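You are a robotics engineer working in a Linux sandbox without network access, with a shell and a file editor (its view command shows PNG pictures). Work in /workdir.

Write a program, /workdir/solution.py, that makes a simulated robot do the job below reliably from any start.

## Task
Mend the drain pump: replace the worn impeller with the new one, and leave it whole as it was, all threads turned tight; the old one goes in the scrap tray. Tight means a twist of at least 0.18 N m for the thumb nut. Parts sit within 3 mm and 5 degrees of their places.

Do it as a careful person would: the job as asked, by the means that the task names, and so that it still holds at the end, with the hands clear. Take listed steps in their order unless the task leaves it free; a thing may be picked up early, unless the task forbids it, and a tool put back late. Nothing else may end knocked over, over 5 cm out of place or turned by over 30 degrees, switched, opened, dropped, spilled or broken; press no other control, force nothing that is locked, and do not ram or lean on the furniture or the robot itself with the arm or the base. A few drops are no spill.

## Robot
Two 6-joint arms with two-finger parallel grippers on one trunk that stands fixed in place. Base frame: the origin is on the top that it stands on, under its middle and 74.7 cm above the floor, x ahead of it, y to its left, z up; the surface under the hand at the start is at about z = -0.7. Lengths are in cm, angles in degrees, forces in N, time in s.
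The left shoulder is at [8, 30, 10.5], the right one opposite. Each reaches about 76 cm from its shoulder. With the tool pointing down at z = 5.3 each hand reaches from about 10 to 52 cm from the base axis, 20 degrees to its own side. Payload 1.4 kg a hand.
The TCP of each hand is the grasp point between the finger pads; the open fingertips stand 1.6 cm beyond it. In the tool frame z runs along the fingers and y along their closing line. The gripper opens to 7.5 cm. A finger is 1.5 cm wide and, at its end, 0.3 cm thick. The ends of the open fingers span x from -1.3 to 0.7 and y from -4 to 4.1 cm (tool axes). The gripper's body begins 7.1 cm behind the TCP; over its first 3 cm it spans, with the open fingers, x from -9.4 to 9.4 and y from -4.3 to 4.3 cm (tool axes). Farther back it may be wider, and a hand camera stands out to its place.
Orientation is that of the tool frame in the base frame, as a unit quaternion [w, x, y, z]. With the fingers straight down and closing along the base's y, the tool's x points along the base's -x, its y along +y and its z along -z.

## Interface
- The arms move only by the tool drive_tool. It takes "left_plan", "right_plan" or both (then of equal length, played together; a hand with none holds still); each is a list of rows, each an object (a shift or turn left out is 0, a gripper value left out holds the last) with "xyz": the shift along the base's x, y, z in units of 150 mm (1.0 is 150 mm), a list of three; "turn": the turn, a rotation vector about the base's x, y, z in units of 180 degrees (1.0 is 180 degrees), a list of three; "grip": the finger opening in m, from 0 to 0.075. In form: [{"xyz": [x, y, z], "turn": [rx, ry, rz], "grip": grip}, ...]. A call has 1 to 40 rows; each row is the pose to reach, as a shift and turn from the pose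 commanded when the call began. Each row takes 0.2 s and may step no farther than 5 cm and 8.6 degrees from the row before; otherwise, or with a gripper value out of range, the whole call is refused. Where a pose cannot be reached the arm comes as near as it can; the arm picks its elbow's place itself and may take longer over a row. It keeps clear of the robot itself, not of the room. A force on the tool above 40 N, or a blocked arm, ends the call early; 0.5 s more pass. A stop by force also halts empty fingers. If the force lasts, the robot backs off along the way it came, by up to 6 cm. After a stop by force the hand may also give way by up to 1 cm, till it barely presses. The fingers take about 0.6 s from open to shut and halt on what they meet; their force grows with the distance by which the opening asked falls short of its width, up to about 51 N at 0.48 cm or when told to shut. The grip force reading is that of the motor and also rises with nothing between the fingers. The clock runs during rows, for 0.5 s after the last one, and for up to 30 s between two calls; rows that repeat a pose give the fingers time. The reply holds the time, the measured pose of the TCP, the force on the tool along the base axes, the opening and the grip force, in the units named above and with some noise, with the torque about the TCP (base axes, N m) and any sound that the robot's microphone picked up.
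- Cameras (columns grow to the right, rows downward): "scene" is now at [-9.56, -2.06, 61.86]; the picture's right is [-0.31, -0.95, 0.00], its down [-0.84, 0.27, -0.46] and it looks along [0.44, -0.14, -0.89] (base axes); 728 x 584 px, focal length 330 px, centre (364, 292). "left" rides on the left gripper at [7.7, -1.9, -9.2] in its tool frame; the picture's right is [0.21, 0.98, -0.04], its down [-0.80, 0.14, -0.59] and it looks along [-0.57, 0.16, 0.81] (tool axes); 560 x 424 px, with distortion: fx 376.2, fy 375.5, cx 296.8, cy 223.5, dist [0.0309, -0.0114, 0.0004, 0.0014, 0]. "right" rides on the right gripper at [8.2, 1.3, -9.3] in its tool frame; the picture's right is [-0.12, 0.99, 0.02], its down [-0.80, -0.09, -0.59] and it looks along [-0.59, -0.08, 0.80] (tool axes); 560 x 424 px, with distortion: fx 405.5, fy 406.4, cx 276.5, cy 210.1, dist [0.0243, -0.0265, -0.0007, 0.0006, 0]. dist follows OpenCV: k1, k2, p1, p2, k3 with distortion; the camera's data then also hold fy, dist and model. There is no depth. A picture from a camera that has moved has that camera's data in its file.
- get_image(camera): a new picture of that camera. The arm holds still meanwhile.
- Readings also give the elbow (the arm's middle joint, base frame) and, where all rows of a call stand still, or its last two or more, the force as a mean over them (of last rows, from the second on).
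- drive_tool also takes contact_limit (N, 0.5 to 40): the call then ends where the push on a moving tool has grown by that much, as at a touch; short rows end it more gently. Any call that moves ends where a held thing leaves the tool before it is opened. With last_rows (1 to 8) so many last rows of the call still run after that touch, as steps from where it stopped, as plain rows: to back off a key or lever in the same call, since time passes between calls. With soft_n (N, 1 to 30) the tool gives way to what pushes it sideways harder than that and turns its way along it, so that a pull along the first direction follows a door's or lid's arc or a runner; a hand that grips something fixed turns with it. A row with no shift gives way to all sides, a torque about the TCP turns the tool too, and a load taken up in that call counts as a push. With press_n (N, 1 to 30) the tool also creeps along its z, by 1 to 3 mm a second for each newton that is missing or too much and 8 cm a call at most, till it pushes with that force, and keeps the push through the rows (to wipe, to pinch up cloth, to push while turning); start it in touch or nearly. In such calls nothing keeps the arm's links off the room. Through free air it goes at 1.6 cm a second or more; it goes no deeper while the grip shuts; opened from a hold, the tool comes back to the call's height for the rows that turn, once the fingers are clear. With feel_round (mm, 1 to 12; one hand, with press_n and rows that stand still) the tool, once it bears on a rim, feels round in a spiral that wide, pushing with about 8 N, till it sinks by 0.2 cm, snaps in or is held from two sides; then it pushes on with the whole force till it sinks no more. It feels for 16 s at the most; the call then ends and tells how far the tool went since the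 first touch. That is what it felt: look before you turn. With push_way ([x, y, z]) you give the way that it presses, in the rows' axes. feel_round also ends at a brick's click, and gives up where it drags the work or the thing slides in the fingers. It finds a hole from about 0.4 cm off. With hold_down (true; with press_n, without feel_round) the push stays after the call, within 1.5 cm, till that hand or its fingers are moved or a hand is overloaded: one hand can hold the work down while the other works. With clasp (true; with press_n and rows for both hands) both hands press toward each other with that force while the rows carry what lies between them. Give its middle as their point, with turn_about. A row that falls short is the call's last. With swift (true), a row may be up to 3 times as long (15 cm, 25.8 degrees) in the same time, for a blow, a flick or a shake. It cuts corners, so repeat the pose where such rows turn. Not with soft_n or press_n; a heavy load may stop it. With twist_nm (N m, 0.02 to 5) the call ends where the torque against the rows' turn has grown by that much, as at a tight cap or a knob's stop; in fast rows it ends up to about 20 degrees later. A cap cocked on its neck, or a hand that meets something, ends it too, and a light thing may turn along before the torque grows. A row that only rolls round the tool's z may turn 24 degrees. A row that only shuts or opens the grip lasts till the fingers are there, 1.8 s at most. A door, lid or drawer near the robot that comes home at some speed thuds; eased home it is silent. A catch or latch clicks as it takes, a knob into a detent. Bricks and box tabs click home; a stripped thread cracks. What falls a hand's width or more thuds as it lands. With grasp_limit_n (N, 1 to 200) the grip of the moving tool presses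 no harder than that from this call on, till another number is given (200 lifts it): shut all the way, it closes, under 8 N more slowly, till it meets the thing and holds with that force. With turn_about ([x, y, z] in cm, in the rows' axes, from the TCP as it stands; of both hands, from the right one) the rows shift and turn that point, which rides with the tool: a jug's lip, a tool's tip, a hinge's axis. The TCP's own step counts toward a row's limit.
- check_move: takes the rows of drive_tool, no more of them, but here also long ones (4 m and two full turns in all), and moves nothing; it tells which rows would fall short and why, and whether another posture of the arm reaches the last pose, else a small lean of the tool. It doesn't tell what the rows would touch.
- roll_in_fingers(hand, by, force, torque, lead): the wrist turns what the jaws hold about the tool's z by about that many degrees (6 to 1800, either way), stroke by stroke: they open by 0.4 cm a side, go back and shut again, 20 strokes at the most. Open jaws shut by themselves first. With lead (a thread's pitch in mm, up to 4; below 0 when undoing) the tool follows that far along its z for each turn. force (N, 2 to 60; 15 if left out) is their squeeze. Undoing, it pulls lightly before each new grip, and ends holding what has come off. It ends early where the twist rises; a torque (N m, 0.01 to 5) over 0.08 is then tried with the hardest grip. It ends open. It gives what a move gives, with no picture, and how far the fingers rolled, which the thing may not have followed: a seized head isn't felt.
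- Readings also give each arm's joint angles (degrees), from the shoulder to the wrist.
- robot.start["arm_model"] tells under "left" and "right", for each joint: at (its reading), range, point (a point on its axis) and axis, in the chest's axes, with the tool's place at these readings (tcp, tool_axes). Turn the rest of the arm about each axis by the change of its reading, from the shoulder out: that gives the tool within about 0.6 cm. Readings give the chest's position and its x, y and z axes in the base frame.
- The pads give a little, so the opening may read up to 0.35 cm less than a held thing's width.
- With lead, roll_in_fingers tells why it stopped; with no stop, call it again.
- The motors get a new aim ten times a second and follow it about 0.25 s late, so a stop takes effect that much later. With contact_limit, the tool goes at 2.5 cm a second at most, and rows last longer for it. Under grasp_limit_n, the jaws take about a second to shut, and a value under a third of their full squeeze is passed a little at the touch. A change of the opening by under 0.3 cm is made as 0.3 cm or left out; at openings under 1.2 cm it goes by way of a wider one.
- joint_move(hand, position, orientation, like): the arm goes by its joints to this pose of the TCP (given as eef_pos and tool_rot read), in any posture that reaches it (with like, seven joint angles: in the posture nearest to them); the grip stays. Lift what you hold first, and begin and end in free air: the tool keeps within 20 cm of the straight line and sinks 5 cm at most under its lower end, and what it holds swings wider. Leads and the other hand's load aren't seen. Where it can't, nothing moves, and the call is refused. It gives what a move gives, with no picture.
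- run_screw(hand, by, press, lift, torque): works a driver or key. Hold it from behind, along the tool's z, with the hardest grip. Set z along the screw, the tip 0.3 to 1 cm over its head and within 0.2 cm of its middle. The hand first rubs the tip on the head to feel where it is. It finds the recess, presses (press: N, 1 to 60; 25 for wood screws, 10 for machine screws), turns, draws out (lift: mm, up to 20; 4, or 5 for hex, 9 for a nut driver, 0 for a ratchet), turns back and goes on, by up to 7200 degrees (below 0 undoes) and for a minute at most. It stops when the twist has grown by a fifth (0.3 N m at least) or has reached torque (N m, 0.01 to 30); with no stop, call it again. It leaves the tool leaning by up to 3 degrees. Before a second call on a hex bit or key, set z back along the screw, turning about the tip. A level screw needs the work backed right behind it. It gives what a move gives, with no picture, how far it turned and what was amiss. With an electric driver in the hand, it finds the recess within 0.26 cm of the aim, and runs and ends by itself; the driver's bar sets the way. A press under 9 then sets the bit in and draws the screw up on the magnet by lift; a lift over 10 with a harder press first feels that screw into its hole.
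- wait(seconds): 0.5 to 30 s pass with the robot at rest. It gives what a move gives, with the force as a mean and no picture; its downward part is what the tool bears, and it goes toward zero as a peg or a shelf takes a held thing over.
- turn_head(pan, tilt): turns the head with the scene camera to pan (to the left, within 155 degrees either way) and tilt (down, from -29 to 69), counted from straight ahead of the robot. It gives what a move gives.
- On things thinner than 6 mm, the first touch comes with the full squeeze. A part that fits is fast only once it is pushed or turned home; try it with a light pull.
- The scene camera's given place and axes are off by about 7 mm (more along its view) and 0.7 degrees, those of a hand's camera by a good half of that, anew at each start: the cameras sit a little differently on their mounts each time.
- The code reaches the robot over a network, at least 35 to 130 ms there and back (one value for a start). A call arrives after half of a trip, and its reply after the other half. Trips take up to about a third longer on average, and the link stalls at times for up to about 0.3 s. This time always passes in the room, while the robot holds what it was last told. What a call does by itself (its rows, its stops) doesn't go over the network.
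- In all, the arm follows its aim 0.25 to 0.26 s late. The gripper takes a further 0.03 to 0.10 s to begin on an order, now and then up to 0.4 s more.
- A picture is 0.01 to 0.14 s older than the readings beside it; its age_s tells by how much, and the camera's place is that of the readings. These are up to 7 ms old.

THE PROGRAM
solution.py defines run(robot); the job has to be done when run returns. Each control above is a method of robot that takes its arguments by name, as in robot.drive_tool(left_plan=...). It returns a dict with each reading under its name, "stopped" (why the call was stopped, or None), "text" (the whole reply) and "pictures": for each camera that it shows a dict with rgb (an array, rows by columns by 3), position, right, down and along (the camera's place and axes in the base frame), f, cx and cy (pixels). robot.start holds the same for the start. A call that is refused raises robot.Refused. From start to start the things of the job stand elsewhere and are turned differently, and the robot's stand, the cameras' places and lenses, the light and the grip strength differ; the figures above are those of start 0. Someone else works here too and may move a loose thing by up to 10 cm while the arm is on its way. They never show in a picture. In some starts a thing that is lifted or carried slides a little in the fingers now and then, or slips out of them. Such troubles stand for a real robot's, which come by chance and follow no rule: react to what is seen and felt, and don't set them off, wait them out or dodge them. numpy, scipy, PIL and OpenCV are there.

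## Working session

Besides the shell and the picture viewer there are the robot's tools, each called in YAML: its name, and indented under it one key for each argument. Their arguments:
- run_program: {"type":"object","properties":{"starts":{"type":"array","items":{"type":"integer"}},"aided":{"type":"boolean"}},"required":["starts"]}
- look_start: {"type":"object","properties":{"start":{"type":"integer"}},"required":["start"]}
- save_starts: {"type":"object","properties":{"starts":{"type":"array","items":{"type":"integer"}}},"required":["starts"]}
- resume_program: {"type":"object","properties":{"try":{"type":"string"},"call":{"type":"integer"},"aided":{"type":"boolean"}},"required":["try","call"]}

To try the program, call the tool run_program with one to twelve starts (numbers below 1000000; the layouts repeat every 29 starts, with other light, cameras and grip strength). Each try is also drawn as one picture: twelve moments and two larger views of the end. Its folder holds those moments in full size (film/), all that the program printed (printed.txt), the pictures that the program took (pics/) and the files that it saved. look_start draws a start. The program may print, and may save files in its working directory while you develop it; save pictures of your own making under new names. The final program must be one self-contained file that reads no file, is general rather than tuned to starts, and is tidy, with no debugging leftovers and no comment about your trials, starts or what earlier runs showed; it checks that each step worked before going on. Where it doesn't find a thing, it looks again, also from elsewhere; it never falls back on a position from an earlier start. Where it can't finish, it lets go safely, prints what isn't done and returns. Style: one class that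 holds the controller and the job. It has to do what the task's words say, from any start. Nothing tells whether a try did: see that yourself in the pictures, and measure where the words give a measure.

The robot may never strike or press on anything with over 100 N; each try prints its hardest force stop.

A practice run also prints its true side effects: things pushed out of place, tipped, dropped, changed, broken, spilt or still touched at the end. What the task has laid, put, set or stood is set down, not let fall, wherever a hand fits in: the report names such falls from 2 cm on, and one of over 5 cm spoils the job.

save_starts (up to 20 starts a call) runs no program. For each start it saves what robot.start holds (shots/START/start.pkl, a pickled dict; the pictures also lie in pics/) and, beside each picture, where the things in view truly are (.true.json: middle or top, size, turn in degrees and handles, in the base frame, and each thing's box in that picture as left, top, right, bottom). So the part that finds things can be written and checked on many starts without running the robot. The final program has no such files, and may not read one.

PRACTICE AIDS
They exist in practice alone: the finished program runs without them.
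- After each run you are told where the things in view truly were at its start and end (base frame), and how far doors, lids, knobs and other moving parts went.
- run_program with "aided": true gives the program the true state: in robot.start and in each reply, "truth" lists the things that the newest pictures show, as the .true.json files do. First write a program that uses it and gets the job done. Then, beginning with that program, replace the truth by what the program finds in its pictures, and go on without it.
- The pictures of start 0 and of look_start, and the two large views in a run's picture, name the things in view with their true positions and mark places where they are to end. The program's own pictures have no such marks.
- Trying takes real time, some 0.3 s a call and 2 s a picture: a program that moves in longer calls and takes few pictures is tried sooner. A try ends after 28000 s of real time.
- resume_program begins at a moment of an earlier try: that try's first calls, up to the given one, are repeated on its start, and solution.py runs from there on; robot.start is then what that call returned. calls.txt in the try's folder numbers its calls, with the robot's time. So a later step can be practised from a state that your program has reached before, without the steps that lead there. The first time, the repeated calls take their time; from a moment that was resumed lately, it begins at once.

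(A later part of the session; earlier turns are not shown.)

run_program:
  starts: [2,5,15]
  aided: true

```text
start 2: the program ran to its end; ended at 46 s after 18 calls; force stops 0; side effects: none; picture: runs/016_start2/film.png
truly, at the start (base frame, cm): new impeller middle [0.8, 9.5, 1.3], turned -104.0 degrees; pump housing middle [12.9, -8.8, 9.2], turned -86.0 degrees; clamp bar middle [14.5, -8.7, 10.0], turned -86.0 degrees; thumb nut middle [14.2, -3.3, 10.9], turned -38.0 degrees; thumb nut middle [14.9, -14.1, 10.9], turned 92.0 degrees; scrap top [21.8, -36.3, 0.4], turned -90.0 degrees; dust filter middle [36.4, -38.4, 0.9], turned -103.0 degrees; scrap tray middle [21.8, -36.3, 1.5], turned -90.0 degrees; leaflet middle [39.0, -3.5, 12.8], turned -101.0 degrees; trim sleeve middle [-0.2, -42.0, 2.9], turned -100.0 degrees
truly, at the end (base frame, cm): new impeller middle [0.8, 9.5, 1.3], turned -104.0 degrees; pump housing middle [12.9, -8.8, 9.2], turned -86.0 degrees; clamp bar middle [14.5, -8.7, 10.0], turned -86.0 degrees; shaft clip middle [14.5, -8.7, 9.4], turned -86.0 degrees; thumb nut middle [14.2, -3.3, 10.9], turned -38.0 degrees; thumb nut middle [14.9, -14.1, 10.9], turned 92.0 degrees; scrap top [21.8, -36.3, 0.4], turned -90.0 degrees; leaflet middle [38.6, -3.2, 12.8], turned -102.0 degrees; scrap tray middle [21.8, -36.3, 1.5], turned -90.0 degrees; dust filter middle [36.4, -38.4, 0.9], turned -103.0 degrees; trim sleeve middle [-0.2, -42.0, 2.9], turned -100.0 degrees

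start 5: the program ran to its end; ended at 3 s after 2 calls; force stops 0; side effects: none; picture: runs/016_start5/film.png
truly, at the start (base frame, cm): new impeller middle [30.3, -21.8, 0.5], turned -130.0 degrees; pump housing middle [27.7, -35.7, 7.9], turned -49.0 degrees; clamp bar middle [28.8, -34.7, 8.6], turned -49.0 degrees; thumb nut middle [25.6, -31.0, 9.3], turned -49.0 degrees; thumb nut middle [32.1, -38.4, 9.4], turned -155.0 degrees; scrap top [39.5, -45.2, -0.2], turned 38.0 degrees; scrap tray middle [39.5, -45.2, 0.9], turned 38.0 degrees; leaflet middle [47.1, -9.8, 12.8], turned -37.0 degrees; dust filter middle [72.9, -42.1, 0.2], turned 8.0 degrees; trim sleeve middle [42.1, -67.3, 2.3], turned -2.0 degrees
truly, at the end (base frame, cm): new impeller middle [30.3, -21.8, 0.5], turned -130.0 degrees; pump housing middle [27.7, -35.7, 7.9], turned -49.0 degrees; clamp bar middle [28.8, -34.7, 8.6], turned -49.0 degrees; thumb nut middle [25.6, -31.0, 9.3], turned -49.0 degrees; thumb nut middle [32.1, -38.4, 9.4], turned -155.0 degrees; scrap top [39.5, -45.2, -0.2], turned 38.0 degrees; scrap tray middle [39.5, -45.2, 0.9], turned 38.0 degrees; leaflet middle [47.1, -9.8, 12.8], turned -37.0 degrees; dust filter middle [72.9, -42.1, 0.2], turned 8.0 degrees; trim sleeve middle [42.1, -67.3, 2.3], turned -2.0 degrees
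CRASH e "solution.py", line 700, in travel
    self.drive(best[1][::-2][::-1], gap)
    ~~~~~~~~~~^^^^^^^^^^^^^^^^^^^^^^^^^^
  File "solution.py", line 648, in drive
    raise RuntimeError(stopped)
RuntimeError: stopped in row 5 (left hand): the arm was blocked; the commanded pose is now the measured one

start 15: the program ran to its end; ended at 9 s after 4 calls; force stops 0; side effects: none; picture: runs/016_start15/film.png
truly, at the start (base frame, cm): new impeller middle [13.9, 5.3, 0.7], turned -96.0 degrees; pump housing middle [13.1, 16.9, 8.0], turned -91.0 degrees; clamp bar middle [14.5, 16.9, 8.7], turned -91.0 degrees; thumb nut middle [14.6, 21.7, 9.6], turned -148.0 degrees; thumb nut middle [14.5, 12.0, 9.6], turned -140.0 degrees; scrap top [19.6, -11.5, 0.0], turned -95.0 degrees; leaflet middle [42.6, 24.4, 12.5], turned -96.0 degrees; dust filter middle [34.5, -15.4, 0.5], turned -36.0 degrees; scrap tray middle [19.6, -11.5, 1.1], turned -95.0 degrees
truly, at the end (base frame, cm): new impeller middle [13.9, 5.3, 0.7], turned -96.0 degrees; pump housing middle [13.1, 16.9, 8.0], turned -91.0 degrees; clamp bar middle [14.5, 16.9, 8.7], turned -91.0 degrees; thumb nut middle [14.6, 21.7, 9.6], turned -148.0 degrees; thumb nut middle [14.5, 12.0, 9.6], turned -140.0 degrees; scrap top [19.6, -11.5, 0.0], turned -95.0 degrees; trim sleeve middle [-4.6, -13.5, 2.5], turned -127.0 degrees; scrap tray middle [19.6, -11.5, 1.1], turned -95.0 degrees
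CRASH "solution.py", line 700, in travel
    self.drive(best[1][::-2][::-1], gap)
    ~~~~~~~~~~^^^^^^^^^^^^^^^^^^^^^^^^^^
  File "solution.py", line 648, in drive
    raise RuntimeError(stopped)
RuntimeError: stopped in row 13 (right hand): the arm was blocked; the commanded pose is now the measured one
```

```bash
cd /workdir; for d in runs/016*; do echo $d; cat $d/out.txt | cut -c1-200; done
```

```text
runs/016_start15
[0 t0.0] fingers left 0.95 [  8.9   -1.32 -10.05] [0.03 0.14 0.24]
[0 t0.0] fingers left 0.94 [  8.9   -1.32 -10.05] [0.03 0.14 0.24]
[0 t0.0] fingers right 0.91 [ 7.74  1.92 -9.45] [0.07 0.05 0.32]
[0 t0.0] fingers right 0.91 [ 7.74  1.92 -9.45] [0.07 0.05 0.32]
[1 t1.2] travel 0 0.00 26
[3 t6.2] travel 0 0.00 26
[4 t9.3]   !! drive_tool ['the right forearm leant on something, up to 25 N', 'stops so far: 1', 'stopped in row 13 (right hand): the arm was blocked; the commanded pose is now the measured one']
Traceback (most recent call last):
  File "solution.py", line 1031, in run
    try: job.run()
         ~~~~~~~^^
  File "solution.py", line 994, in run
    self.survey()
    ~~~~~~~~~~~^^
  File "solution.py", line 896, in survey
    self.park()
    ~~~~~~~~~^^
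  File "solution.py", line 709, in park
    self.travel(self.leaned(shift(base) @ spin(Z, outward * np.sign(base[1]))
    ~~~~~~~~~~~^^^^^^^^^^^^^^^^^^^^^^^^^^^^^^^^^^^^^^^^^^^^^^^^^^^^^^^^^^^^^^
  File "solution.py", line 700, in travel
    self.drive(best[1][::-2][::-1], gap)
    ~~~~~~~~~~^^^^^^^^^^^^^^^^^^^^^^^^^^
  File "solution.py", line 648, in drive
    raise RuntimeError(stopped)
RuntimeError: stopped in row 13 (right hand): the arm was blocked; the commanded pose is now the measured one
[4 t9.3] end clamp bar None
[4 t9.3] end scrap tray None
[4 t9.3] end new impeller None
[4 t9.3] end leaflet None
[4 t9.3] cpu 0.60
runs/016_start2
[0 t0.0] fingers left 0.78 [ 7.33 -1.2  -8.96] [-0.16 -0.01 -0.24]
[0 t0.0] fingers left 0.78 [ 7.33 -1.2  -8.96] [-0.16 -0.02 -0.24]
[0 t0.0] fingers right 0.94 [ 8.24  1.72 -9.89] [-0.08 -0.15 -0.34]
[0 t0.0] fingers right 0.94 [ 8.24  1.72 -9.89] [-0.08 -0.15 -0.34]
[1 t1.9] travel 0 0.00 26
[3 t6.8] travel 0 0.00 25
[6 t11.2]    fit pump scene 0.70 273 d [-0.08 -0.04 -0.32] [-0.93 -0.33 -0.31]
[6 t11.2]    fit pump scene 0.79 272 d [-0.08 -0.02 -0.33] [-0.6  -0.27 -0.3 ]
[6 t11.2] travel 5 0.00 47
[8 t16.9] fingers right 0.94 [ 8.24  1.72 -9.88] [-0.09 -0.16 -0.32]
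[8 t16.9] fingers right 0.94 [ 8.24  1.71 -9.88] [-0.09 -0.16 -0.32]
[8 t16.9]    fit pump right 0.68 476 d [-0.84 -1.12  0.05] [-2.42  0.83  1.05]
[8 t16.9] solve [-0.03 -0.36 -0.35 -1.8   0.33 -0.24] [16.18 -8.66  1.45] -85.78 1.09 rms [0.01 0.05]
[8 t16.9] travel 4 0.00 23
[10 t21.3] fingers right 0.75 [ 8.23  1.71 -9.88] [-0.11 -0.19 -0.32]
[10 t21.3] fingers right 0.44 [ 7.78  1.41 -9.19] [-0.12 -0.08 -0.06]
[10 t21.3]    fit pump right 0.60 588 d [-0.95  0.27 -0.19] [-0.73  0.33 -0.25]
[10 t21.3] solve [-0.02  0.18 -0.77 -2.25  0.9  -0.12] [15.85 -8.5   2.07] -85.73 1.06 rms [1.17 1.18]
[10 t21.3] travel 4 0.00 39
[12 t27.4] fingers right 0.91 [ 8.24  1.72 -9.88] [-0.07 -0.16 -0.3 ]
[12 t27.4] fingers right 0.91 [ 8.24  1.72 -9.88] [-0.06 -0.16 -0.3 ]
[12 t27.4]    fit pump right 0.64 634 d [0.18 0.27 0.2 ] [0.61 0.44 0.14]
[12 t27.4] solve [-0.01  0.28 -0.84 -1.97  1.17  0.32] [15.72 -8.55  2.27] -85.24 1.05 rms [1.37 1.45]
[12 t27.4] travel 10 0.00 57
[14 t35.2] fingers right 0.86 [ 8.23  1.72 -9.88] [-0.09 -0.15 -0.33]
[14 t35.2] fingers right 0.86 [ 8.23  1.72 -9.88] [-0.09 -0.15 -0.33]
[14 t35.2]    fit pump right 0.68 565 d [0.09 0.05 0.  ] [-0.04  0.09 -0.37]
[14 t35.2] solve [ 0.    0.43 -0.99 -2.01  1.2   0.31] [15.77 -8.43  2.22] -85.32 1.05 rms [1.12 1.37]
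[14 t35.2] travel 10 0.00 44
[16 t40.7] fingers right 0.92 [ 8.24  1.73 -9.87] [-0.04 -0.13 -0.32]
[16 t40.7] fingers right 0.92 [ 8.24  1.73 -9.87] [-0.04 -0.13 -0.32]
[16 t40.7]    fit pump right 0.64 637 d [-0.03 -0.08 -0.01] [-0.17  0.3  -0.25]
[16 t40.7] solve [-0.    0.38 -0.67 -2.35  1.18  0.4 ] [15.79 -8.39  2.07] -85.30 1.05 rms [1.09 1.24]
[16 t40.7] travel 0 0.00 34
[18 t45.7] fingers right 0.89 [ 8.23  1.71 -9.88] [-0.1  -0.17 -0.32]
[18 t45.7] fingers right 0.89 [ 8.23  1.71 -9.88] [-0.1  -0.17 -0.32]
[18 t45.7]    fit pump right 0.72 551 d [ 0.06 -0.02  0.  ] [0.3  0.26 0.29]
[18 t45.7] solve [ 0.    0.41 -0.72 -2.3   1.11  0.32] [15.83 -8.4   2.07] -85.32 1.06 rms [1.09 1.14]
[18 t45.7]    fit scrap tray scene 0.82 90 d [-0.01  0.1   0.04] [-0.06 -0.07 -0.04] at [ 23.15 -36.71   1.81] err [ 1.35 -0.41  0.31] yaw 90.0/-90.0 tilt 0.1/0
[18 t45.7]   seek scrap tray scene 0.95 0.82 [ 23.15 -36.72   0.31]
[18 t45.7]    fit scrap tray scene 0.84 91 d [-0.17  0.09  0.02] [ -0.03  -0.04 -14.17] at [ 23.12 -36.69   1.79] err [ 1.32 -0.39  0.29] yaw 90.8/-90.0 tilt 0.0/0
[18 t45.7]   seek scrap tray scene 0.85 0.84 [ 23.12 -36.69   0.29]
[18 t45.7]    fit scrap tray scene 0.82 90 d [0.02 0.05 0.03] [-0.06 -0.04 14.8 ] at [ 23.13 -36.71   1.8 ] err [ 1.33 -0.41  0.3 ] yaw 89.8/-90.0 tilt 0.1/0
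[18 t45.7]   seek scrap tray scene 0.85 0.82 [ 23.13 -36.71   0.3 ]
[18 t45.7]    fit scrap tray scene 0.49 91 d [0.71 0.07 0.03] [-0.01  0.02  4.73] at [ 23.9  -36.51   1.8 ] err [ 2.1  -0.21  0.3 ] yaw 64.7/-90.0 tilt 0.0/0
[18 t45.7]   seek scrap tray scene 0.77 0.49 [ 23.9  -36.51   0.3 ]
[18 t45.7]    fit scrap tray scene 0.51 100 d [-0.17  0.44 -0.03] [ 0.01 -0.   -3.94] at [ 23.2  -36.2    1.74] err [1.4  0.1  0.24] yaw 116.1/-90.0 tilt 0.0/0
[18 t45.7]   seek scrap tray scene 0.76 0.51 [ 23.2  -36.2    0.24]
[18 t45.7]    fit scrap tray scene 0.57 94 d [0.56 0.02 0.01] [ 0.01  0.04 -5.14] at [ 23.82 -36.65   1.78] err [ 2.02 -0.35  0.28] yaw 24.9/-90.0 tilt 0.0/0
[18 t45.7]   seek scrap tray scene 0.73 0.57 [ 23.82 -36.65   0.28]
[18 t45.7]    fit new impeller scene 0.95 51 d [ 0.03 -0.07  0.  ] [ 0.01 -0.02 -0.  ] at [ 1.87 10.07  1.52] err [1.07 0.57 0.22] yaw 60.0/-104.0 tilt 0.0/0
[18 t45.7]   seek new impeller scene 0.88 0.95 [ 1.87 10.07  0.27]
[18 t45.7]    fit new impeller scene 0.94 50 d [ 0.03 -0.08  0.  ] [ 0.   -0.02 -0.  ] at [ 1.87 10.07  1.52] err [1.07 0.57 0.22] yaw 30.0/-104.0 tilt 0.0/0
[18 t45.7]   seek new impeller scene 0.88 0.94 [ 1.88 10.07  0.27]
[18 t45.7]    fit new impeller scene 0.95 50 d [ 0.03 -0.08  0.  ] [ 0.   -0.02 -0.  ] at [ 1.87 10.07  1.52] err [1.07 0.57 0.22] yaw 75.0/-104.0 tilt 0.0/0
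[18 t45.7]   seek new impeller scene 0.88 0.95 [ 1.87 10.07  0.27]
[18 t45.7]    fit new impeller scene 0.94 50 d [ 0.03 -0.08 -0.  ] [ 0.   -0.02 -0.  ] at [ 1.87 10.07  1.52] err [1.07 0.57 0.22] yaw -0.0/-104.0 tilt 0.0/0
[18 t45.7]   seek new impeller scene 0.87 0.94 [ 1.87 10.07  0.27]
[18 t45.7]    fit new impeller scene 0.95 51 d [ 0.02 -0.09  0.  ] [ 0.   -0.02 -0.  ] at [ 1.87 10.07  1.52] err [1.07 0.57 0.22] yaw 45.0/-104.0 tilt 0.0/0
[18 t45.7]   seek new impeller scene 0.87 0.95 [ 1.87 10.07  0.27]
[18 t45.7]    fit new impeller scene 0.94 50 d [ 0.04 -0.06  0.  ] [ 0.01 -0.02 -0.  ] at [ 1.87 10.07  1.52] err [1.07 0.57 0.22] yaw 15.0/-104.0 tilt 0.0/0
[18 t45.7]   seek new impeller scene 0.86 0.94 [ 1.87 10.07  0.27]
[18 t45.7] end clamp bar at [15.83 -8.4  10.22] err [1.33 0.3  0.22] yaw -85.3/-86.0 tilt 0.0/0
[18 t45.7] end scrap tray at [ 23.15 -36.71   1.81] err [ 1.35 -0.41  0.31] yaw 90.0/-90.0 tilt 0.1/0
[18 t45.7] end new impeller at [ 1.87 10.07  1.52] err [1.07 0.57 0.22] yaw 60.0/-104.0 tilt 0.0/0
[18 t45.7] end leaflet at [41.32 -3.2  13.61] err [2.72 0.   0.81] yaw -102.5/-102.0 tilt 0.0/0
[18 t45.7] cpu 7.24
runs/016_start5
[0 t0.0] fingers left 0.97 [ 8.56 -1.48 -9.93] [-0.01  0.03  0.42]
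[0 t0.0] fingers left 0.97 [ 8.56 -1.48 -9.93] [-0.01  0.03  0.42]
[0 t0.0] fingers right 0.88 [ 7.99  1.45 -9.39] [ 0.01  0.01 -0.15]
[0 t0.0] fingers right 0.88 [ 7.99  1.45 -9.39] [ 0.   -0.   -0.15]
[1 t1.3] travel 0 0.00 26
[2 t2.7]   !! drive_tool ['the left forearm leant on something, up to 33 N', 'stops so far: 1', 'stopped in row 5 (left hand): the arm was blocked; the commanded pose is now the measured one']
Traceback (most recent call last):
  File "solution.py", line 1031, in run
    try: job.run()
         ~~~~~~~^^
  File "solution.py", line 994, in run
    self.survey()
    ~~~~~~~~~~~^^
  File "solution.py", line 896, in survey
    self.park()
    ~~~~~~~~~^^
  File "solution.py", line 709, in park
    self.travel(self.leaned(shift(base) @ spin(Z, outward * np.sign(base[1]))
    ~~~~~~~~~~~^^^^^^^^^^^^^^^^^^^^^^^^^^^^^^^^^^^^^^^^^^^^^^^^^^^^^^^^^^^^^^
  File "solution.py", line 700, in travel
    self.drive(best[1][::-2][::-1], gap)
    ~~~~~~~~~~^^^^^^^^^^^^^^^^^^^^^^^^^^
  File "solution.py", line 648, in drive
    raise RuntimeError(stopped)
RuntimeError: stopped in row 5 (left hand): the arm was blocked; the commanded pose is now the measured one
[2 t2.7] end clamp bar None
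[2 t2.7] end scrap tray None
[2 t2.7] end new impeller None
[2 t2.7] end leaflet None
[2 t2.7] cpu 0.52
```

```bash
cd /workdir && ls && cat build.sh && cat src/a_geo.py
```

```text
__pycache__
build.sh
dev
pics
runs
shots
solution.py
src
start0
tmp
#!/bin/bash
cd /workdir
if [ "$1" = final ]; then cat src/*.py | grep -v '#D$' > solution.py; else cat src/*.py dev/hooks.py $1 > solution.py; fi
python -m py_compile solution.py && wc -l solution.py
"""Mend the drain pump: take it apart, scrap the worn impeller, build it up with the new one.

Lengths are in cm, angles in radians, and poses are 4 x 4 matrices in the base frame.
The head camera gives the rough lie of things. The hand camera is calibrated on the
outline of the fingers and the arm on the pump; every part is then placed by fitting
the edges of a simple model of it to the hand camera's pictures.
"""
from itertools import combinations, product
from types import SimpleNamespace as Record

import cv2
import numpy as np
from numpy.linalg import inv, norm
from scipy.optimize import least_squares
from scipy.spatial.transform import Rotation

DEG = np.pi / 180
X, Y, Z = np.eye(3)
SAME = np.eye(4)
DOWN = np.diag([-1.0, 1, -1, 1])


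# ---------------------------------------------------------------- poses

def shift(vector):
    """Translation; like the other pose helpers it also takes a stack of arguments."""
    pose = np.tile(SAME, np.shape(vector)[:-1] + (1, 1))
    pose[..., :3, 3] = vector
    return pose


def turn(vector, about=(0, 0, 0)):
    """Rotation by a rotation vector about a point."""
    pose = shift(np.zeros(np.shape(vector)))
    matrix = Rotation.from_rotvec(np.array(vector, float).reshape(-1, 3)).as_matrix()
    pose[..., :3, :3] = matrix.reshape(pose[..., :3, :3].shape)
    return shift(about) @ pose @ shift(-np.array(about))


def spin(axis, angle):
    return turn(np.multiply.outer(angle, axis))


def up(height):
    return shift(np.multiply.outer(height, Z))


def place(pose):
    return pose[..., :3, 3]


def rotation(pose):
    return Rotation.from_matrix(pose[..., :3, :3]).as_rotvec()


def carry(pose, points):
    return np.asarray(points) @ np.swapaxes(pose[..., :3, :3], -1, -2) + pose[..., None, :3, 3]


def carry_edges(pose, edges):
    return np.c_[carry(pose, edges[:, :3]), edges[:, 3:] @ pose[:3, :3].T]


def tilt(pose):
    """Angle between the z axis of a pose and the vertical."""
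    return np.arccos(np.clip(pose[..., 2, 2], -1, 1))


def line(start, end, step):
    """Poses from start (left out) to end, at most step apart."""
    way, twist = place(end) - place(start), rotation(end @ inv(start))
    count = int(max(norm(way) / step, norm(twist) / (6 * DEG))) + 1
    share = np.arange(1, count + 1)[:, None] / count
    return shift(share * way) @ turn(share * twist, place(start)) @ start


# ---------------------------------------------------------------- the robot's build

BASES = {"left": (6, 30, 0), "right": (6, -30, 0)}
JOINT_AXES = (Z, Y, Y, Y, X, Z)
LINKS = np.array([(2, 0, 10.5), (0, 0, 26.4), (24.5, 0, 6), (0, 0, -7.4), (0, 0, 0),
                  (-4.4, 0, -16.63)])
JOINT_RANGES = np.array([(-145, -88, -88, -178, -88, -118), (145, 118, 85, -2, 88, 118)]) * DEG
FINGERTIP = 1.5
# The outline of a finger as its camera sees it: tool frame, y counted from the pad.
FINGER = np.array([(0.51, 2.34, -4.95), (0.52, 0.77, -1.21), (0.51, 0.29, 1.5), (0.51, 0.01, 1.5),
                   (-0.65, 0.01, 1.5), (-2.4, 0.04, -0.5), (-3.98, 0.16, -2.2), (-5.61, 0.27, -4)])


def link_poses(side, joints):
    """Poses at the shoulder, the elbow, the three wrist joints and the TCP."""
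    poses = [shift(BASES[side])]
    for index, (axis, link) in enumerate(zip(JOINT_AXES, LINKS)):
        poses.append(poses[-1] @ spin(axis, joints[..., index]) @ shift(link))
    return poses[1:-1] + [poses[-1] @ DOWN]


def tool_pose(side, joints):
    return link_poses(side, joints)[-1]


def joint_angles(side, pose):
    """Inverse kinematics; NaN where the pose is out of reach."""
    wrist = shift(-np.array(BASES[side])) @ pose @ DOWN @ shift(-LINKS[5])
    swing = np.arctan2(wrist[..., 1, 3], wrist[..., 0, 3])
    wrist = spin(Z, -swing) @ wrist
    pitch = np.arctan2(wrist[..., 0, 2], wrist[..., 2, 2])
    out = wrist[..., 0, 3] - LINKS[3, 2] * np.sin(pitch) - LINKS[0, 0]
    high = wrist[..., 2, 3] - LINKS[3, 2] * np.cos(pitch) - LINKS[0, 2]
    upper, fore = norm(LINKS[1]), norm(LINKS[2])
    with np.errstate(invalid="ignore"):
        bend = np.arccos((out ** 2 + high ** 2 - upper ** 2 - fore ** 2) / (2 * upper * fore))
    shoulder = np.arctan2(out, high) - np.arctan2(fore * np.sin(bend), upper + fore * np.cos(bend))
    elbow = bend - np.arctan2(LINKS[2, 0], LINKS[2, 2])
    return np.stack([swing, shoulder, elbow, pitch - shoulder - elbow,
                     -np.arcsin(np.clip(wrist[..., 1, 2], -1, 1)),
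                     np.arctan2(wrist[..., 1, 0], wrist[..., 1, 1])], -1)


def joint_path(side, stops):
    """Joint angles through the stops, half a row's step apart, with a rest at each stop."""
    path = [stops[:1]]
    for start, end in zip(stops, stops[1:]):
        poses = tool_pose(side, np.linspace(start, end, 9))
        longest = max(norm(np.diff(place(poses), axis=0), axis=1).max() / 1.9,
                      norm(rotation(poses[1:] @ inv(poses[:-1])), axis=1).max() / (3.9 * DEG))
        if longest > 1e-3:
            path += [np.linspace(start, end, int(8 * longest) + 2)[1:], [end]]
    return np.vstack(path)


def hand_balls(gap):
    """Balls (x, y, z, radius) in the tool frame that fill fingers, wrist and camera."""
    balls = [(8.8, 1.2, -10.3, 2.6), (8.8, -1.2, -10.3, 2.6), (4, 0, -12, 2),
             (-4.4, 0, -12, 4.2), (-4.4, 0, -16.6, 4.5)]
    balls += [(x, y, -8.4, 2) for x in (-7.8, -4.4, -1) for y in (-2.6, 2.6)]
    for height, sign in product((0.15, 0.8, 1.6, 2.7, 4, 5.5, 7), (1, -1)):
        radius = np.interp(height, (0, 2.7, 6.5), (0.15, 0.39, 1.2))
        far = np.interp(height, (0, 5.5, 7), (-0.65, -5.6, -9))
        balls += [(x, sign * (gap / 2 + radius), FINGERTIP - height, radius)
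                  for x in np.linspace(far + radius, 0.51 - radius, 3)]
    return np.array(balls)


def carry_balls(pose, balls):
    centres = carry(pose, balls[:, :3])
    return np.concatenate([centres, np.broadcast_to(balls[:, 3:], centres[..., :1].shape)], -1)


def arm_balls(poses):
    """Balls that fill the upper arm (the first six) and the forearm."""
    upper = np.array([(0, 0, 0, 4.2)] + [(0, 0, z, 3) for z in (4, 7, 10, 14, 18)])
    fore = np.array([(0, 0, 0, 5.5), (5, 0, 5, 5), (11, 0, 6, 3.8), (17, 0, 6, 3.8),
                     (24.5, 0, 6, 4.8), (26, 0, 1, 4.8)])
    return np.concatenate([carry_balls(poses[1] @ shift(-LINKS[1]), upper),
                           carry_balls(poses[2] @ shift(-LINKS[2]), fore)], -2)


# ---------------------------------------------------------------- the things' build

def box(xs, ys, zs, edges="top bottom side"):
    """A block; edges names those of its edges that show in a picture."""
    low, high = np.sort([xs, ys, zs]).T
    return Record(round=False, pose=shift((low + high) / 2), half=(high - low) / 2, edges=edges)


def drum(radius, zs, x=0, y=0, edges="top bottom side", pose=SAME):
    return Record(round=True, pose=pose @ shift((x, y, sum(zs) / 2)), edges=edges,
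                  half=np.array([radius, radius, (zs[1] - zs[0]) / 2]))


def circle(radius, z, x=0, y=0):
    return drum(radius, (z, z), x, y, "top")


# The pump's frame: origin on the shaft at the top of the plate, x along the clamp bar,
# the outlet toward -y. A part's frame lies in the middle of its foot.
STUD = 5.127
PLATE = 1.8
SIGNS = (1, -1)
IMPELLER = [drum(2.17, (0, 0.23)), drum(0.79, (0.23, 2.37), edges="top"), circle(0.34, 2.37),
            box((-2.1, 2.1), (-0.12, 0.12), (0.2, 1.5), ""),
            box((-0.12, 0.12), (-2.1, 2.1), (0.2, 1.5), "")]
SHAPES = {
    "pump": [box((-7.82, 7.82), (-7.22, 7.22), (-PLATE, 0), "top"),
             box((-3.05, 3.05), (-2.33, 2.71), (0, 2.56)),
             box((-2.64, 2.64), (2, 5.53), (0, 2.72), "top"),
             drum(3.72, (3.3, 3.93), edges="top"), drum(3.08, (3.9, 4.38), edges="top"),
             drum(0.29, (4.3, 7.23), edges="top side"),
             box((0.43, 3.11), (-5.69, -4.93), (0, 4.38)),
             *(box((x, x + 0.31), (-5.69, -4.93), (4.3, 5.84)) for x in (0.43, 2.8)),
             *(circle(0.39, 0.05, a * 6.95, b * 6.35) for a in SIGNS for b in SIGNS),
             *(box((a * 3.3, a * 6.01), (-1, 1), (3.3, 3.7), "top") for a in SIGNS),
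             *(drum(0.57, (3.7, 7), a * STUD, edges="side") for a in SIGNS),
             *(drum(0.27, (7, 9.21), a * STUD, edges="top side") for a in SIGNS)],
    "thumb nut": [drum(1.21, (0.56, 1.81)), drum(0.7, (0, 0.6), edges=""), circle(0.32, 1.81)],
    "clamp bar": [box((-6.5, 6.5), (-2.02, 2.02), (0, 0.49)), circle(1.56, 0.49),
                  *(circle(0.36, 0.49, a * STUD) for a in SIGNS),
                  *(box((-3.15, 3.15), (a * 1.82, a * 2.03), (0.4, 1.27), "top") for a in SIGNS)],
    "housing": [drum(3.41, (0, 3.07)), drum(1.49, (3, 6.07), edges="top side"), circle(1.07, 6.07),
                drum(1, (1, 6.5), 1.78, 1.47, "top side", spin(X, 90 * DEG))],
    "shaft clip": [drum(0.75, (0, 1.35))],
    "worn impeller": IMPELLER,
    "new impeller": IMPELLER,
    "scrap tray": [box((-6.5, 6.5), (-5, 5), (0, 0.4), ""),
                   *(box((-6.5, 6.5), (a * 4.7, a * 5), (0, 3), "top") for a in SIGNS),
                   *(box((a * 6.2, a * 6.5), (-5, 5), (0, 3), "top") for a in SIGNS)],
    "leaflet": [Record(round=False, pose=spin(X, -25 * DEG) @ shift((0, 0.1, 14.65)),
                       half=np.array([21, 0.1, 14.65]), edges="top bottom side"),
                box((-21, 21), (1, 19.3), (0, 0.5), "")],
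    "robot": [drum(6, (-1, 3)), drum(2.6, (0, 36), pose=spin(Y, -15 * DEG)),
              *(box((1.3, 10.7), (a * 19, a * 41), (-1, 2.2)) for a in SIGNS),
              *(drum(4.2, (0, 9), 6, a * 30) for a in SIGNS)],
}
TABLE = box((-200, 200), (-200, 200), (-50, 0), "")


def sized(name, scale=1.0):
    """The solids of a thing at its size."""
    return [Record(round=solid.round, half=solid.half * scale, edges=solid.edges,
                   pose=shift(place(solid.pose) * (scale - 1)) @ solid.pose)
            for solid in SHAPES[name]]


def corners(solid):
    """Points whose hull is the solid, in its thing's frame."""
    angles = np.arange(12) * 30 * DEG
    rim = np.c_[np.cos(angles), np.sin(angles)] if solid.round else list(product(SIGNS, SIGNS))
    return carry(solid.pose, np.array([(x, y, z) for x, y in rim for z in SIGNS]) * solid.half)


def clearance(balls, things):
    """The least distance of each set of balls from the things; below 0 where they overlap."""
    least = np.full(balls.shape[:-2], np.inf)
    centres = balls[..., :3].reshape(-1, 3)
    for thing in things:
        for solid in thing.solids:
            x, y, z = np.abs(carry(inv(thing.pose @ solid.pose), centres)).T
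            if solid.round:
                beyond = np.array([np.hypot(x, y) - solid.half[0], z - solid.half[2]])
            else:
                beyond = np.array([x, y, z]) - solid.half[:, None]
            distance = norm(np.maximum(beyond, 0), axis=0) + np.minimum(beyond.max(0), 0)
            distance = distance.reshape(balls.shape[:-1]) - balls[..., 3] - thing.margin
            least = np.minimum(least, distance.min(-1))
    return least


def hidden(points, eye, things):
    """Which points lie behind one of the things, seen from eye."""
    behind = np.zeros(len(points), bool)
    for thing in things:
        for solid in thing.solids:
            half = solid.half - 0.03
            if half[2] < 0:
                continue
            frame = inv(thing.pose @ solid.pose)
            start = carry(frame, points)
            way = carry(frame, [eye]) - start + 1e-9
            near, far = np.sort([(-half - start) / way, (half - start) / way], axis=0)
            if solid.round:
                a, b = (way[:, :2] ** 2).sum(1), (start * way)[:, :2].sum(1)
                c = (start[:, :2] ** 2).sum(1) - half[0] ** 2
                root = np.sqrt(np.maximum(b * b - a * c, 0))
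                near[:, :2], far[:, :2] = ((-b - root) / a)[:, None], ((root - b) / a)[:, None]
            behind |= np.maximum(near.max(1), 0) < np.minimum(far.min(1), 1)
    return behind


def edge_points(solid, eye, step):
    """Rows (point, direction) along a solid's edges as seen from eye, in its own frame."""
    a, b, c = solid.half
    levels = [z for name, z in (("top", c), ("bottom", -c)) if name in solid.edges]
    rows, straight = [np.zeros((0, 6))], []
    if solid.round:
        angle = np.linspace(0, 2 * np.pi, max(8, int(6.3 * a / step)), endpoint=False)
        cos, sin, flat = np.cos(angle), np.sin(angle), 0 * angle
        rows += [np.c_[a * cos, a * sin, flat + z, -sin, cos, flat] for z in levels]
        graze = np.arctan2(eye[1], eye[0]) + np.arccos(a / max(a, norm(eye[:2]))) * np.array(SIGNS)
        posts = list(zip(a * np.cos(graze), a * np.sin(graze)))
    else:
        posts = [(a, b), (-a, b), (-a, -b), (a, -b)]
        straight += [((*posts[k - 1], z), (*posts[k], z)) for k in range(4) for z in levels]
    if "side" in solid.edges:
        straight += [((*post, -c), (*post, c)) for post in posts]
    return np.vstack(rows + [along(*ends, step) for ends in straight])


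def part_balls(part):
    """Small balls along the edges of a part, in its own frame."""
    points = np.vstack([carry(solid.pose, edge_points(solid, X, 1.2)[:, :3]) for solid in part.solids])
    return np.c_[points, np.full(len(points), 0.05)]


def along(start, end, step):
    """Rows (point, direction) on a straight edge."""
    way = np.subtract(end, start)
    count = max(1, int(norm(way) / step))
    share = (np.arange(count)[:, None] + 0.7) / (count + 0.4)
    return np.c_[start + share * way, np.tile(way / norm(way), (count, 1))]
```

```bash
cd /workdir && cat src/b_vis.py
```

```text
# ---------------------------------------------------------------- pictures

def camera_pose(picture):
    left, _, right = np.linalg.svd(np.c_[picture["right"], picture["down"], picture["along"]])
    pose = shift(picture["position"])
    pose[:3, :3] = left @ right
    return pose


def make_view(picture, pose):
    """A picture with its camera; mask marks the pixels that the robot covers."""
    image = cv2.GaussianBlur(np.asarray(picture["rgb"], np.float32), (0, 0), 0.6)
    return Record(image=image, pose=pose, mask=np.zeros(image.shape[:2], np.uint8),
                  focal=np.array([picture["f"], picture.get("fy", picture["f"])], float),
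                  centre=np.array([picture["cx"], picture["cy"]], float),
                  lens=np.array(picture.get("dist", np.zeros(5)), float))


def project(view, points):
    local = carry(inv(view.pose), points)
    x, y = np.clip(np.moveaxis(local[..., :2] / np.maximum(local[..., 2:], 0.1), -1, 0), -20, 20)
    k1, k2, p1, p2, _ = view.lens
    square = np.minimum(x * x + y * y, 1.5)
    gain = 1 + k1 * square + k2 * square ** 2 + 2 * (p1 * y + p2 * x)
    return np.stack([x * gain + p2 * square, y * gain + p1 * square], -1) * view.focal + view.centre


def unproject(view, pixel, height):
    """The point at this height that a pixel shows."""
    flat = np.array([[(pixel - view.centre) / view.focal]], float)
    ray = view.pose[:3, :3] @ np.r_[cv2.undistortPoints(flat, np.eye(3), view.lens).ravel(), 1]
    return place(view.pose) + ray * (height - view.pose[2, 3]) / min(ray[2], -0.05)


def pixels_per_cm(view, point):
    return view.focal[0] / max(carry(inv(view.pose), [point])[0, 2], 1)


def lookup(layer, pixels, outside=0):
    """The values of a picture-sized layer at the pixels."""
    column, row = np.moveaxis(np.rint(pixels).astype(int), -1, 0)
    inside = (column > 2) & (row > 2) & (column < layer.shape[1] - 3) & (row < layer.shape[0] - 3)
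    return np.where(inside, layer[row * inside, column * inside], outside)


def fill_hull(layer, pixels):
    cv2.fillConvexPoly(layer, cv2.convexHull(np.rint(pixels * 8).astype(np.int32)), 1, shift=3)


def grown(layer, pixels):
    return cv2.dilate(layer.astype(np.uint8), np.ones((2 * int(pixels) + 1,) * 2, np.uint8))


def silhouette(view, things):
    layer = np.zeros_like(view.mask)
    for thing in things:
        for solid in thing.solids:
            fill_hull(layer, project(view, carry(thing.pose, corners(solid))))
    return layer


def visible_edges(view, things, others=()):
    """Rows (point, direction) along those edges of the things that the view shows."""
    eye, rows = place(view.pose), []
    step = (6 if len(things) > 1 else 3.5) / pixels_per_cm(view, place(things[0].pose))
    for thing in things:
        for solid in thing.solids:
            frame = thing.pose @ solid.pose
            rows.append(carry_edges(frame, edge_points(solid, carry(inv(frame), [eye])[0], step)))
    rows = np.vstack(rows)
    rows = rows[lookup(view.mask, project(view, rows[:, :3]), 1) == 0]
    return rows[~hidden(rows[:, :3], eye, [*things, *others])]


def nearest_edges(image, pixels, normals, reach, dark_inside):
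    """How far along each normal the picture has an edge, and a weight for its strength."""
    steps = np.arange(-int(4 * reach) - 2, int(4 * reach) + 3) / 2
    lines = pixels[:, None] + steps[:, None] * normals[:, None]
    across = (normals[:, ::-1] * (1, -1))[:, None]
    profile = np.mean([cv2.remap(image, np.float32(lines + k * across), None, cv2.INTER_LINEAR,
                                 borderMode=cv2.BORDER_REPLICATE) for k in (-1.2, 0, 1.2)], axis=0)
    change = profile[:, 2:] - profile[:, :-2]
    slope = norm(change, axis=2)
    before, here, after, steps = slope[:, :-2], slope[:, 1:-1], slope[:, 2:], steps[2:-2]
    peak = (here >= after) & (here > before) & (here > 4)
    if dark_inside:
        behind = np.pad(profile.max(2), ((0, 0), (3, 0)), "edge")[:, :len(steps)]
        peak &= (change.sum(2)[:, 1:-1] > 0) & (behind < 70)
    best = (peak * np.sqrt(here) * np.exp(-0.5 * (steps / reach) ** 2)).argmax(1)
    before, here, after, peak = (v[np.arange(len(best)), best] for v in (before, here, after, peak))
    between = 0.25 * (before - after) / np.minimum(before - 2 * here + after, -1e-6)
    return peak * (steps[best] + between), peak * np.minimum(here / 15, 1)


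def align(view, edges, frame, spread, reach, guess=np.zeros(6), dark_inside=False):
    """The motion that lays model edges on the picture's edges, and the share that match.

    spread is the size to be expected of the shift along and the turn about frame's axes;
    reach is how many pixels off the edges may lie at first.
    """
    if len(edges) < 12:
        return SAME, 0.0
    local = Record(**{**vars(view), "pose": inv(frame) @ view.pose})
    state, stiffness = np.array(guess, float), np.diag(1 / np.square(spread))
    for width in [*np.geomspace(reach, 1.5, 2 + int(2.2 * np.log(reach / 1.5))), 1.5]:
        motion = shift(state[:3]) @ turn(state[3:])
        points = carry(motion, edges[:, :3])
        pixels = project(local, points)
        flow = np.stack([project(local, points + 0.01 * axis) - pixels for axis in (X, Y, Z)], 1)
        tangents = np.einsum("nk,nkp->np", edges[:, 3:] @ motion[:3, :3].T, flow)
        normals = tangents[:, ::-1] * (-1, 1) / (norm(tangents, axis=1)[:, None] + 1e-12)
        offset, weight = nearest_edges(view.image, pixels, normals, width, dark_inside)
        pull = np.einsum("nkp,np->nk", flow, normals) / 0.01
        slopes = np.c_[pull, np.cross(points - state[:3], pull)]
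        change = np.zeros(6)
        for tolerance in np.array([0.8, 0.8, 0.4, 0.4, 0.4]) * width:
            trust = slopes.T * weight / (1 + ((slopes @ change - offset) / tolerance) ** 2)
            trust /= width ** 2
            change = np.linalg.solve(trust @ slopes + stiffness, trust @ offset - stiffness @ state)
        state += change
    match = np.mean(weight * np.exp(-0.5 * (slopes @ change - offset) ** 2))
    return frame @ shift(state[:3]) @ turn(state[3:]) @ inv(frame), match


def finger_edges(gap):
    """Rows (point, direction) along the outline of both fingers, in the tool frame."""
    rows = np.vstack([along(a, b, 0.3 if norm(a - b) > 1 else 0.13)
                      for a, b in zip(FINGER, FINGER[1:])]) + (0, gap / 2, 0, 0, 0, 0)
    return np.vstack([rows, rows * (1, -1, 1, -1, 1, -1)])


def colours(view, wood):
    """Layers that mark each colour, judged against the log colour of the wooden top."""
    red, green, blue = np.moveaxis(np.log(view.image + 8) - wood, -1, 0)
    cool, light = blue - red, (red + green) / 2
    halfway = max(0.11, 0.45 * (wood[0] - wood[2]))
    grey = (cool > halfway) & (view.image[..., 2] < 1.5 * view.image[..., 0])
    return {"blue": (cool > 0.8) & (view.image[..., 2] > 1.5 * view.image[..., 0] + 12),
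            "red": green - red < -0.6,
            "yellow": (blue - green < -0.45) & (light > -0.9),
            "white": grey & (blue > 0),
            "grey": grey & (light > -1.5),
            "brown": (light < -0.45) & (green - red < -0.08) & (green - red > -0.6) & (cool < 0.05),
            "wood": (abs(cool) < halfway) & (abs(green - red) < 0.1) & (abs(light) < 0.5)}


def patches(layer):
    """The connected patches of a layer, as (area, centre, layer of the patch)."""
    closed = cv2.morphologyEx(layer.astype(np.uint8), cv2.MORPH_CLOSE, np.ones((3, 3), np.uint8))
    count, labels, stats, centres = cv2.connectedComponentsWithStats(closed)
    for label in sorted(range(1, count), key=lambda k: -stats[k, cv2.CC_STAT_AREA])[:40]:
        yield stats[label, cv2.CC_STAT_AREA], centres[label], labels == label


def find_leaflet(view, height):
    """Pose and size at which the leaflet's border parts paper best from what is behind it."""
    paper = cv2.morphologyEx(np.log(view.image[..., 2] + 8), cv2.MORPH_CLOSE, np.ones((7, 7)))
    paper = np.where(view.mask, np.nan, cv2.GaussianBlur(paper, (0, 0), 1))
    sheet = SHAPES["leaflet"][0]
    rim = np.array([point for k in np.linspace(-0.85, 0.85, 6) for sign in SIGNS
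                    for point in ((k, 0, sign), (sign, 0, k))])

    def contrast(states, width):
        poses = shift(np.c_[states[:, :2], 0 * states[:, 0] + height]) @ spin(Z, states[:, 2])
        poses[:, :3, :3] *= states[:, 3, None, None]
        inner, outer = (lookup(paper, project(view, carry(poses @ sheet.pose, points)), np.nan)
                        for points in (rim * sheet.half + k * np.trunc(rim) for k in (-width, width)))
        return np.nan_to_num(np.clip((inner - outer) / 0.25, -1, 1), nan=0.3).mean(1)

    states = np.array(list(product(range(20, 56, 2), range(-50, 51, 3),
                                   np.arange(-165, -14, 6) * DEG, [1.0])))
    random = np.random.default_rng(0)
    for width in (3, 2.2, 1.6, 1.2, 0.9, 0.7, 0.5, 0.4):
        best = states[np.argsort(-contrast(states, width))[:30]]
        states = np.repeat(best, 60, 0) + random.normal(size=(1800, 4)) * width * (0.4, 0.4, 0.02, 0.015)
    x, y, yaw, scale = np.median(best, axis=0)
    return shift((x, y, height)) @ spin(Z, yaw), scale
```

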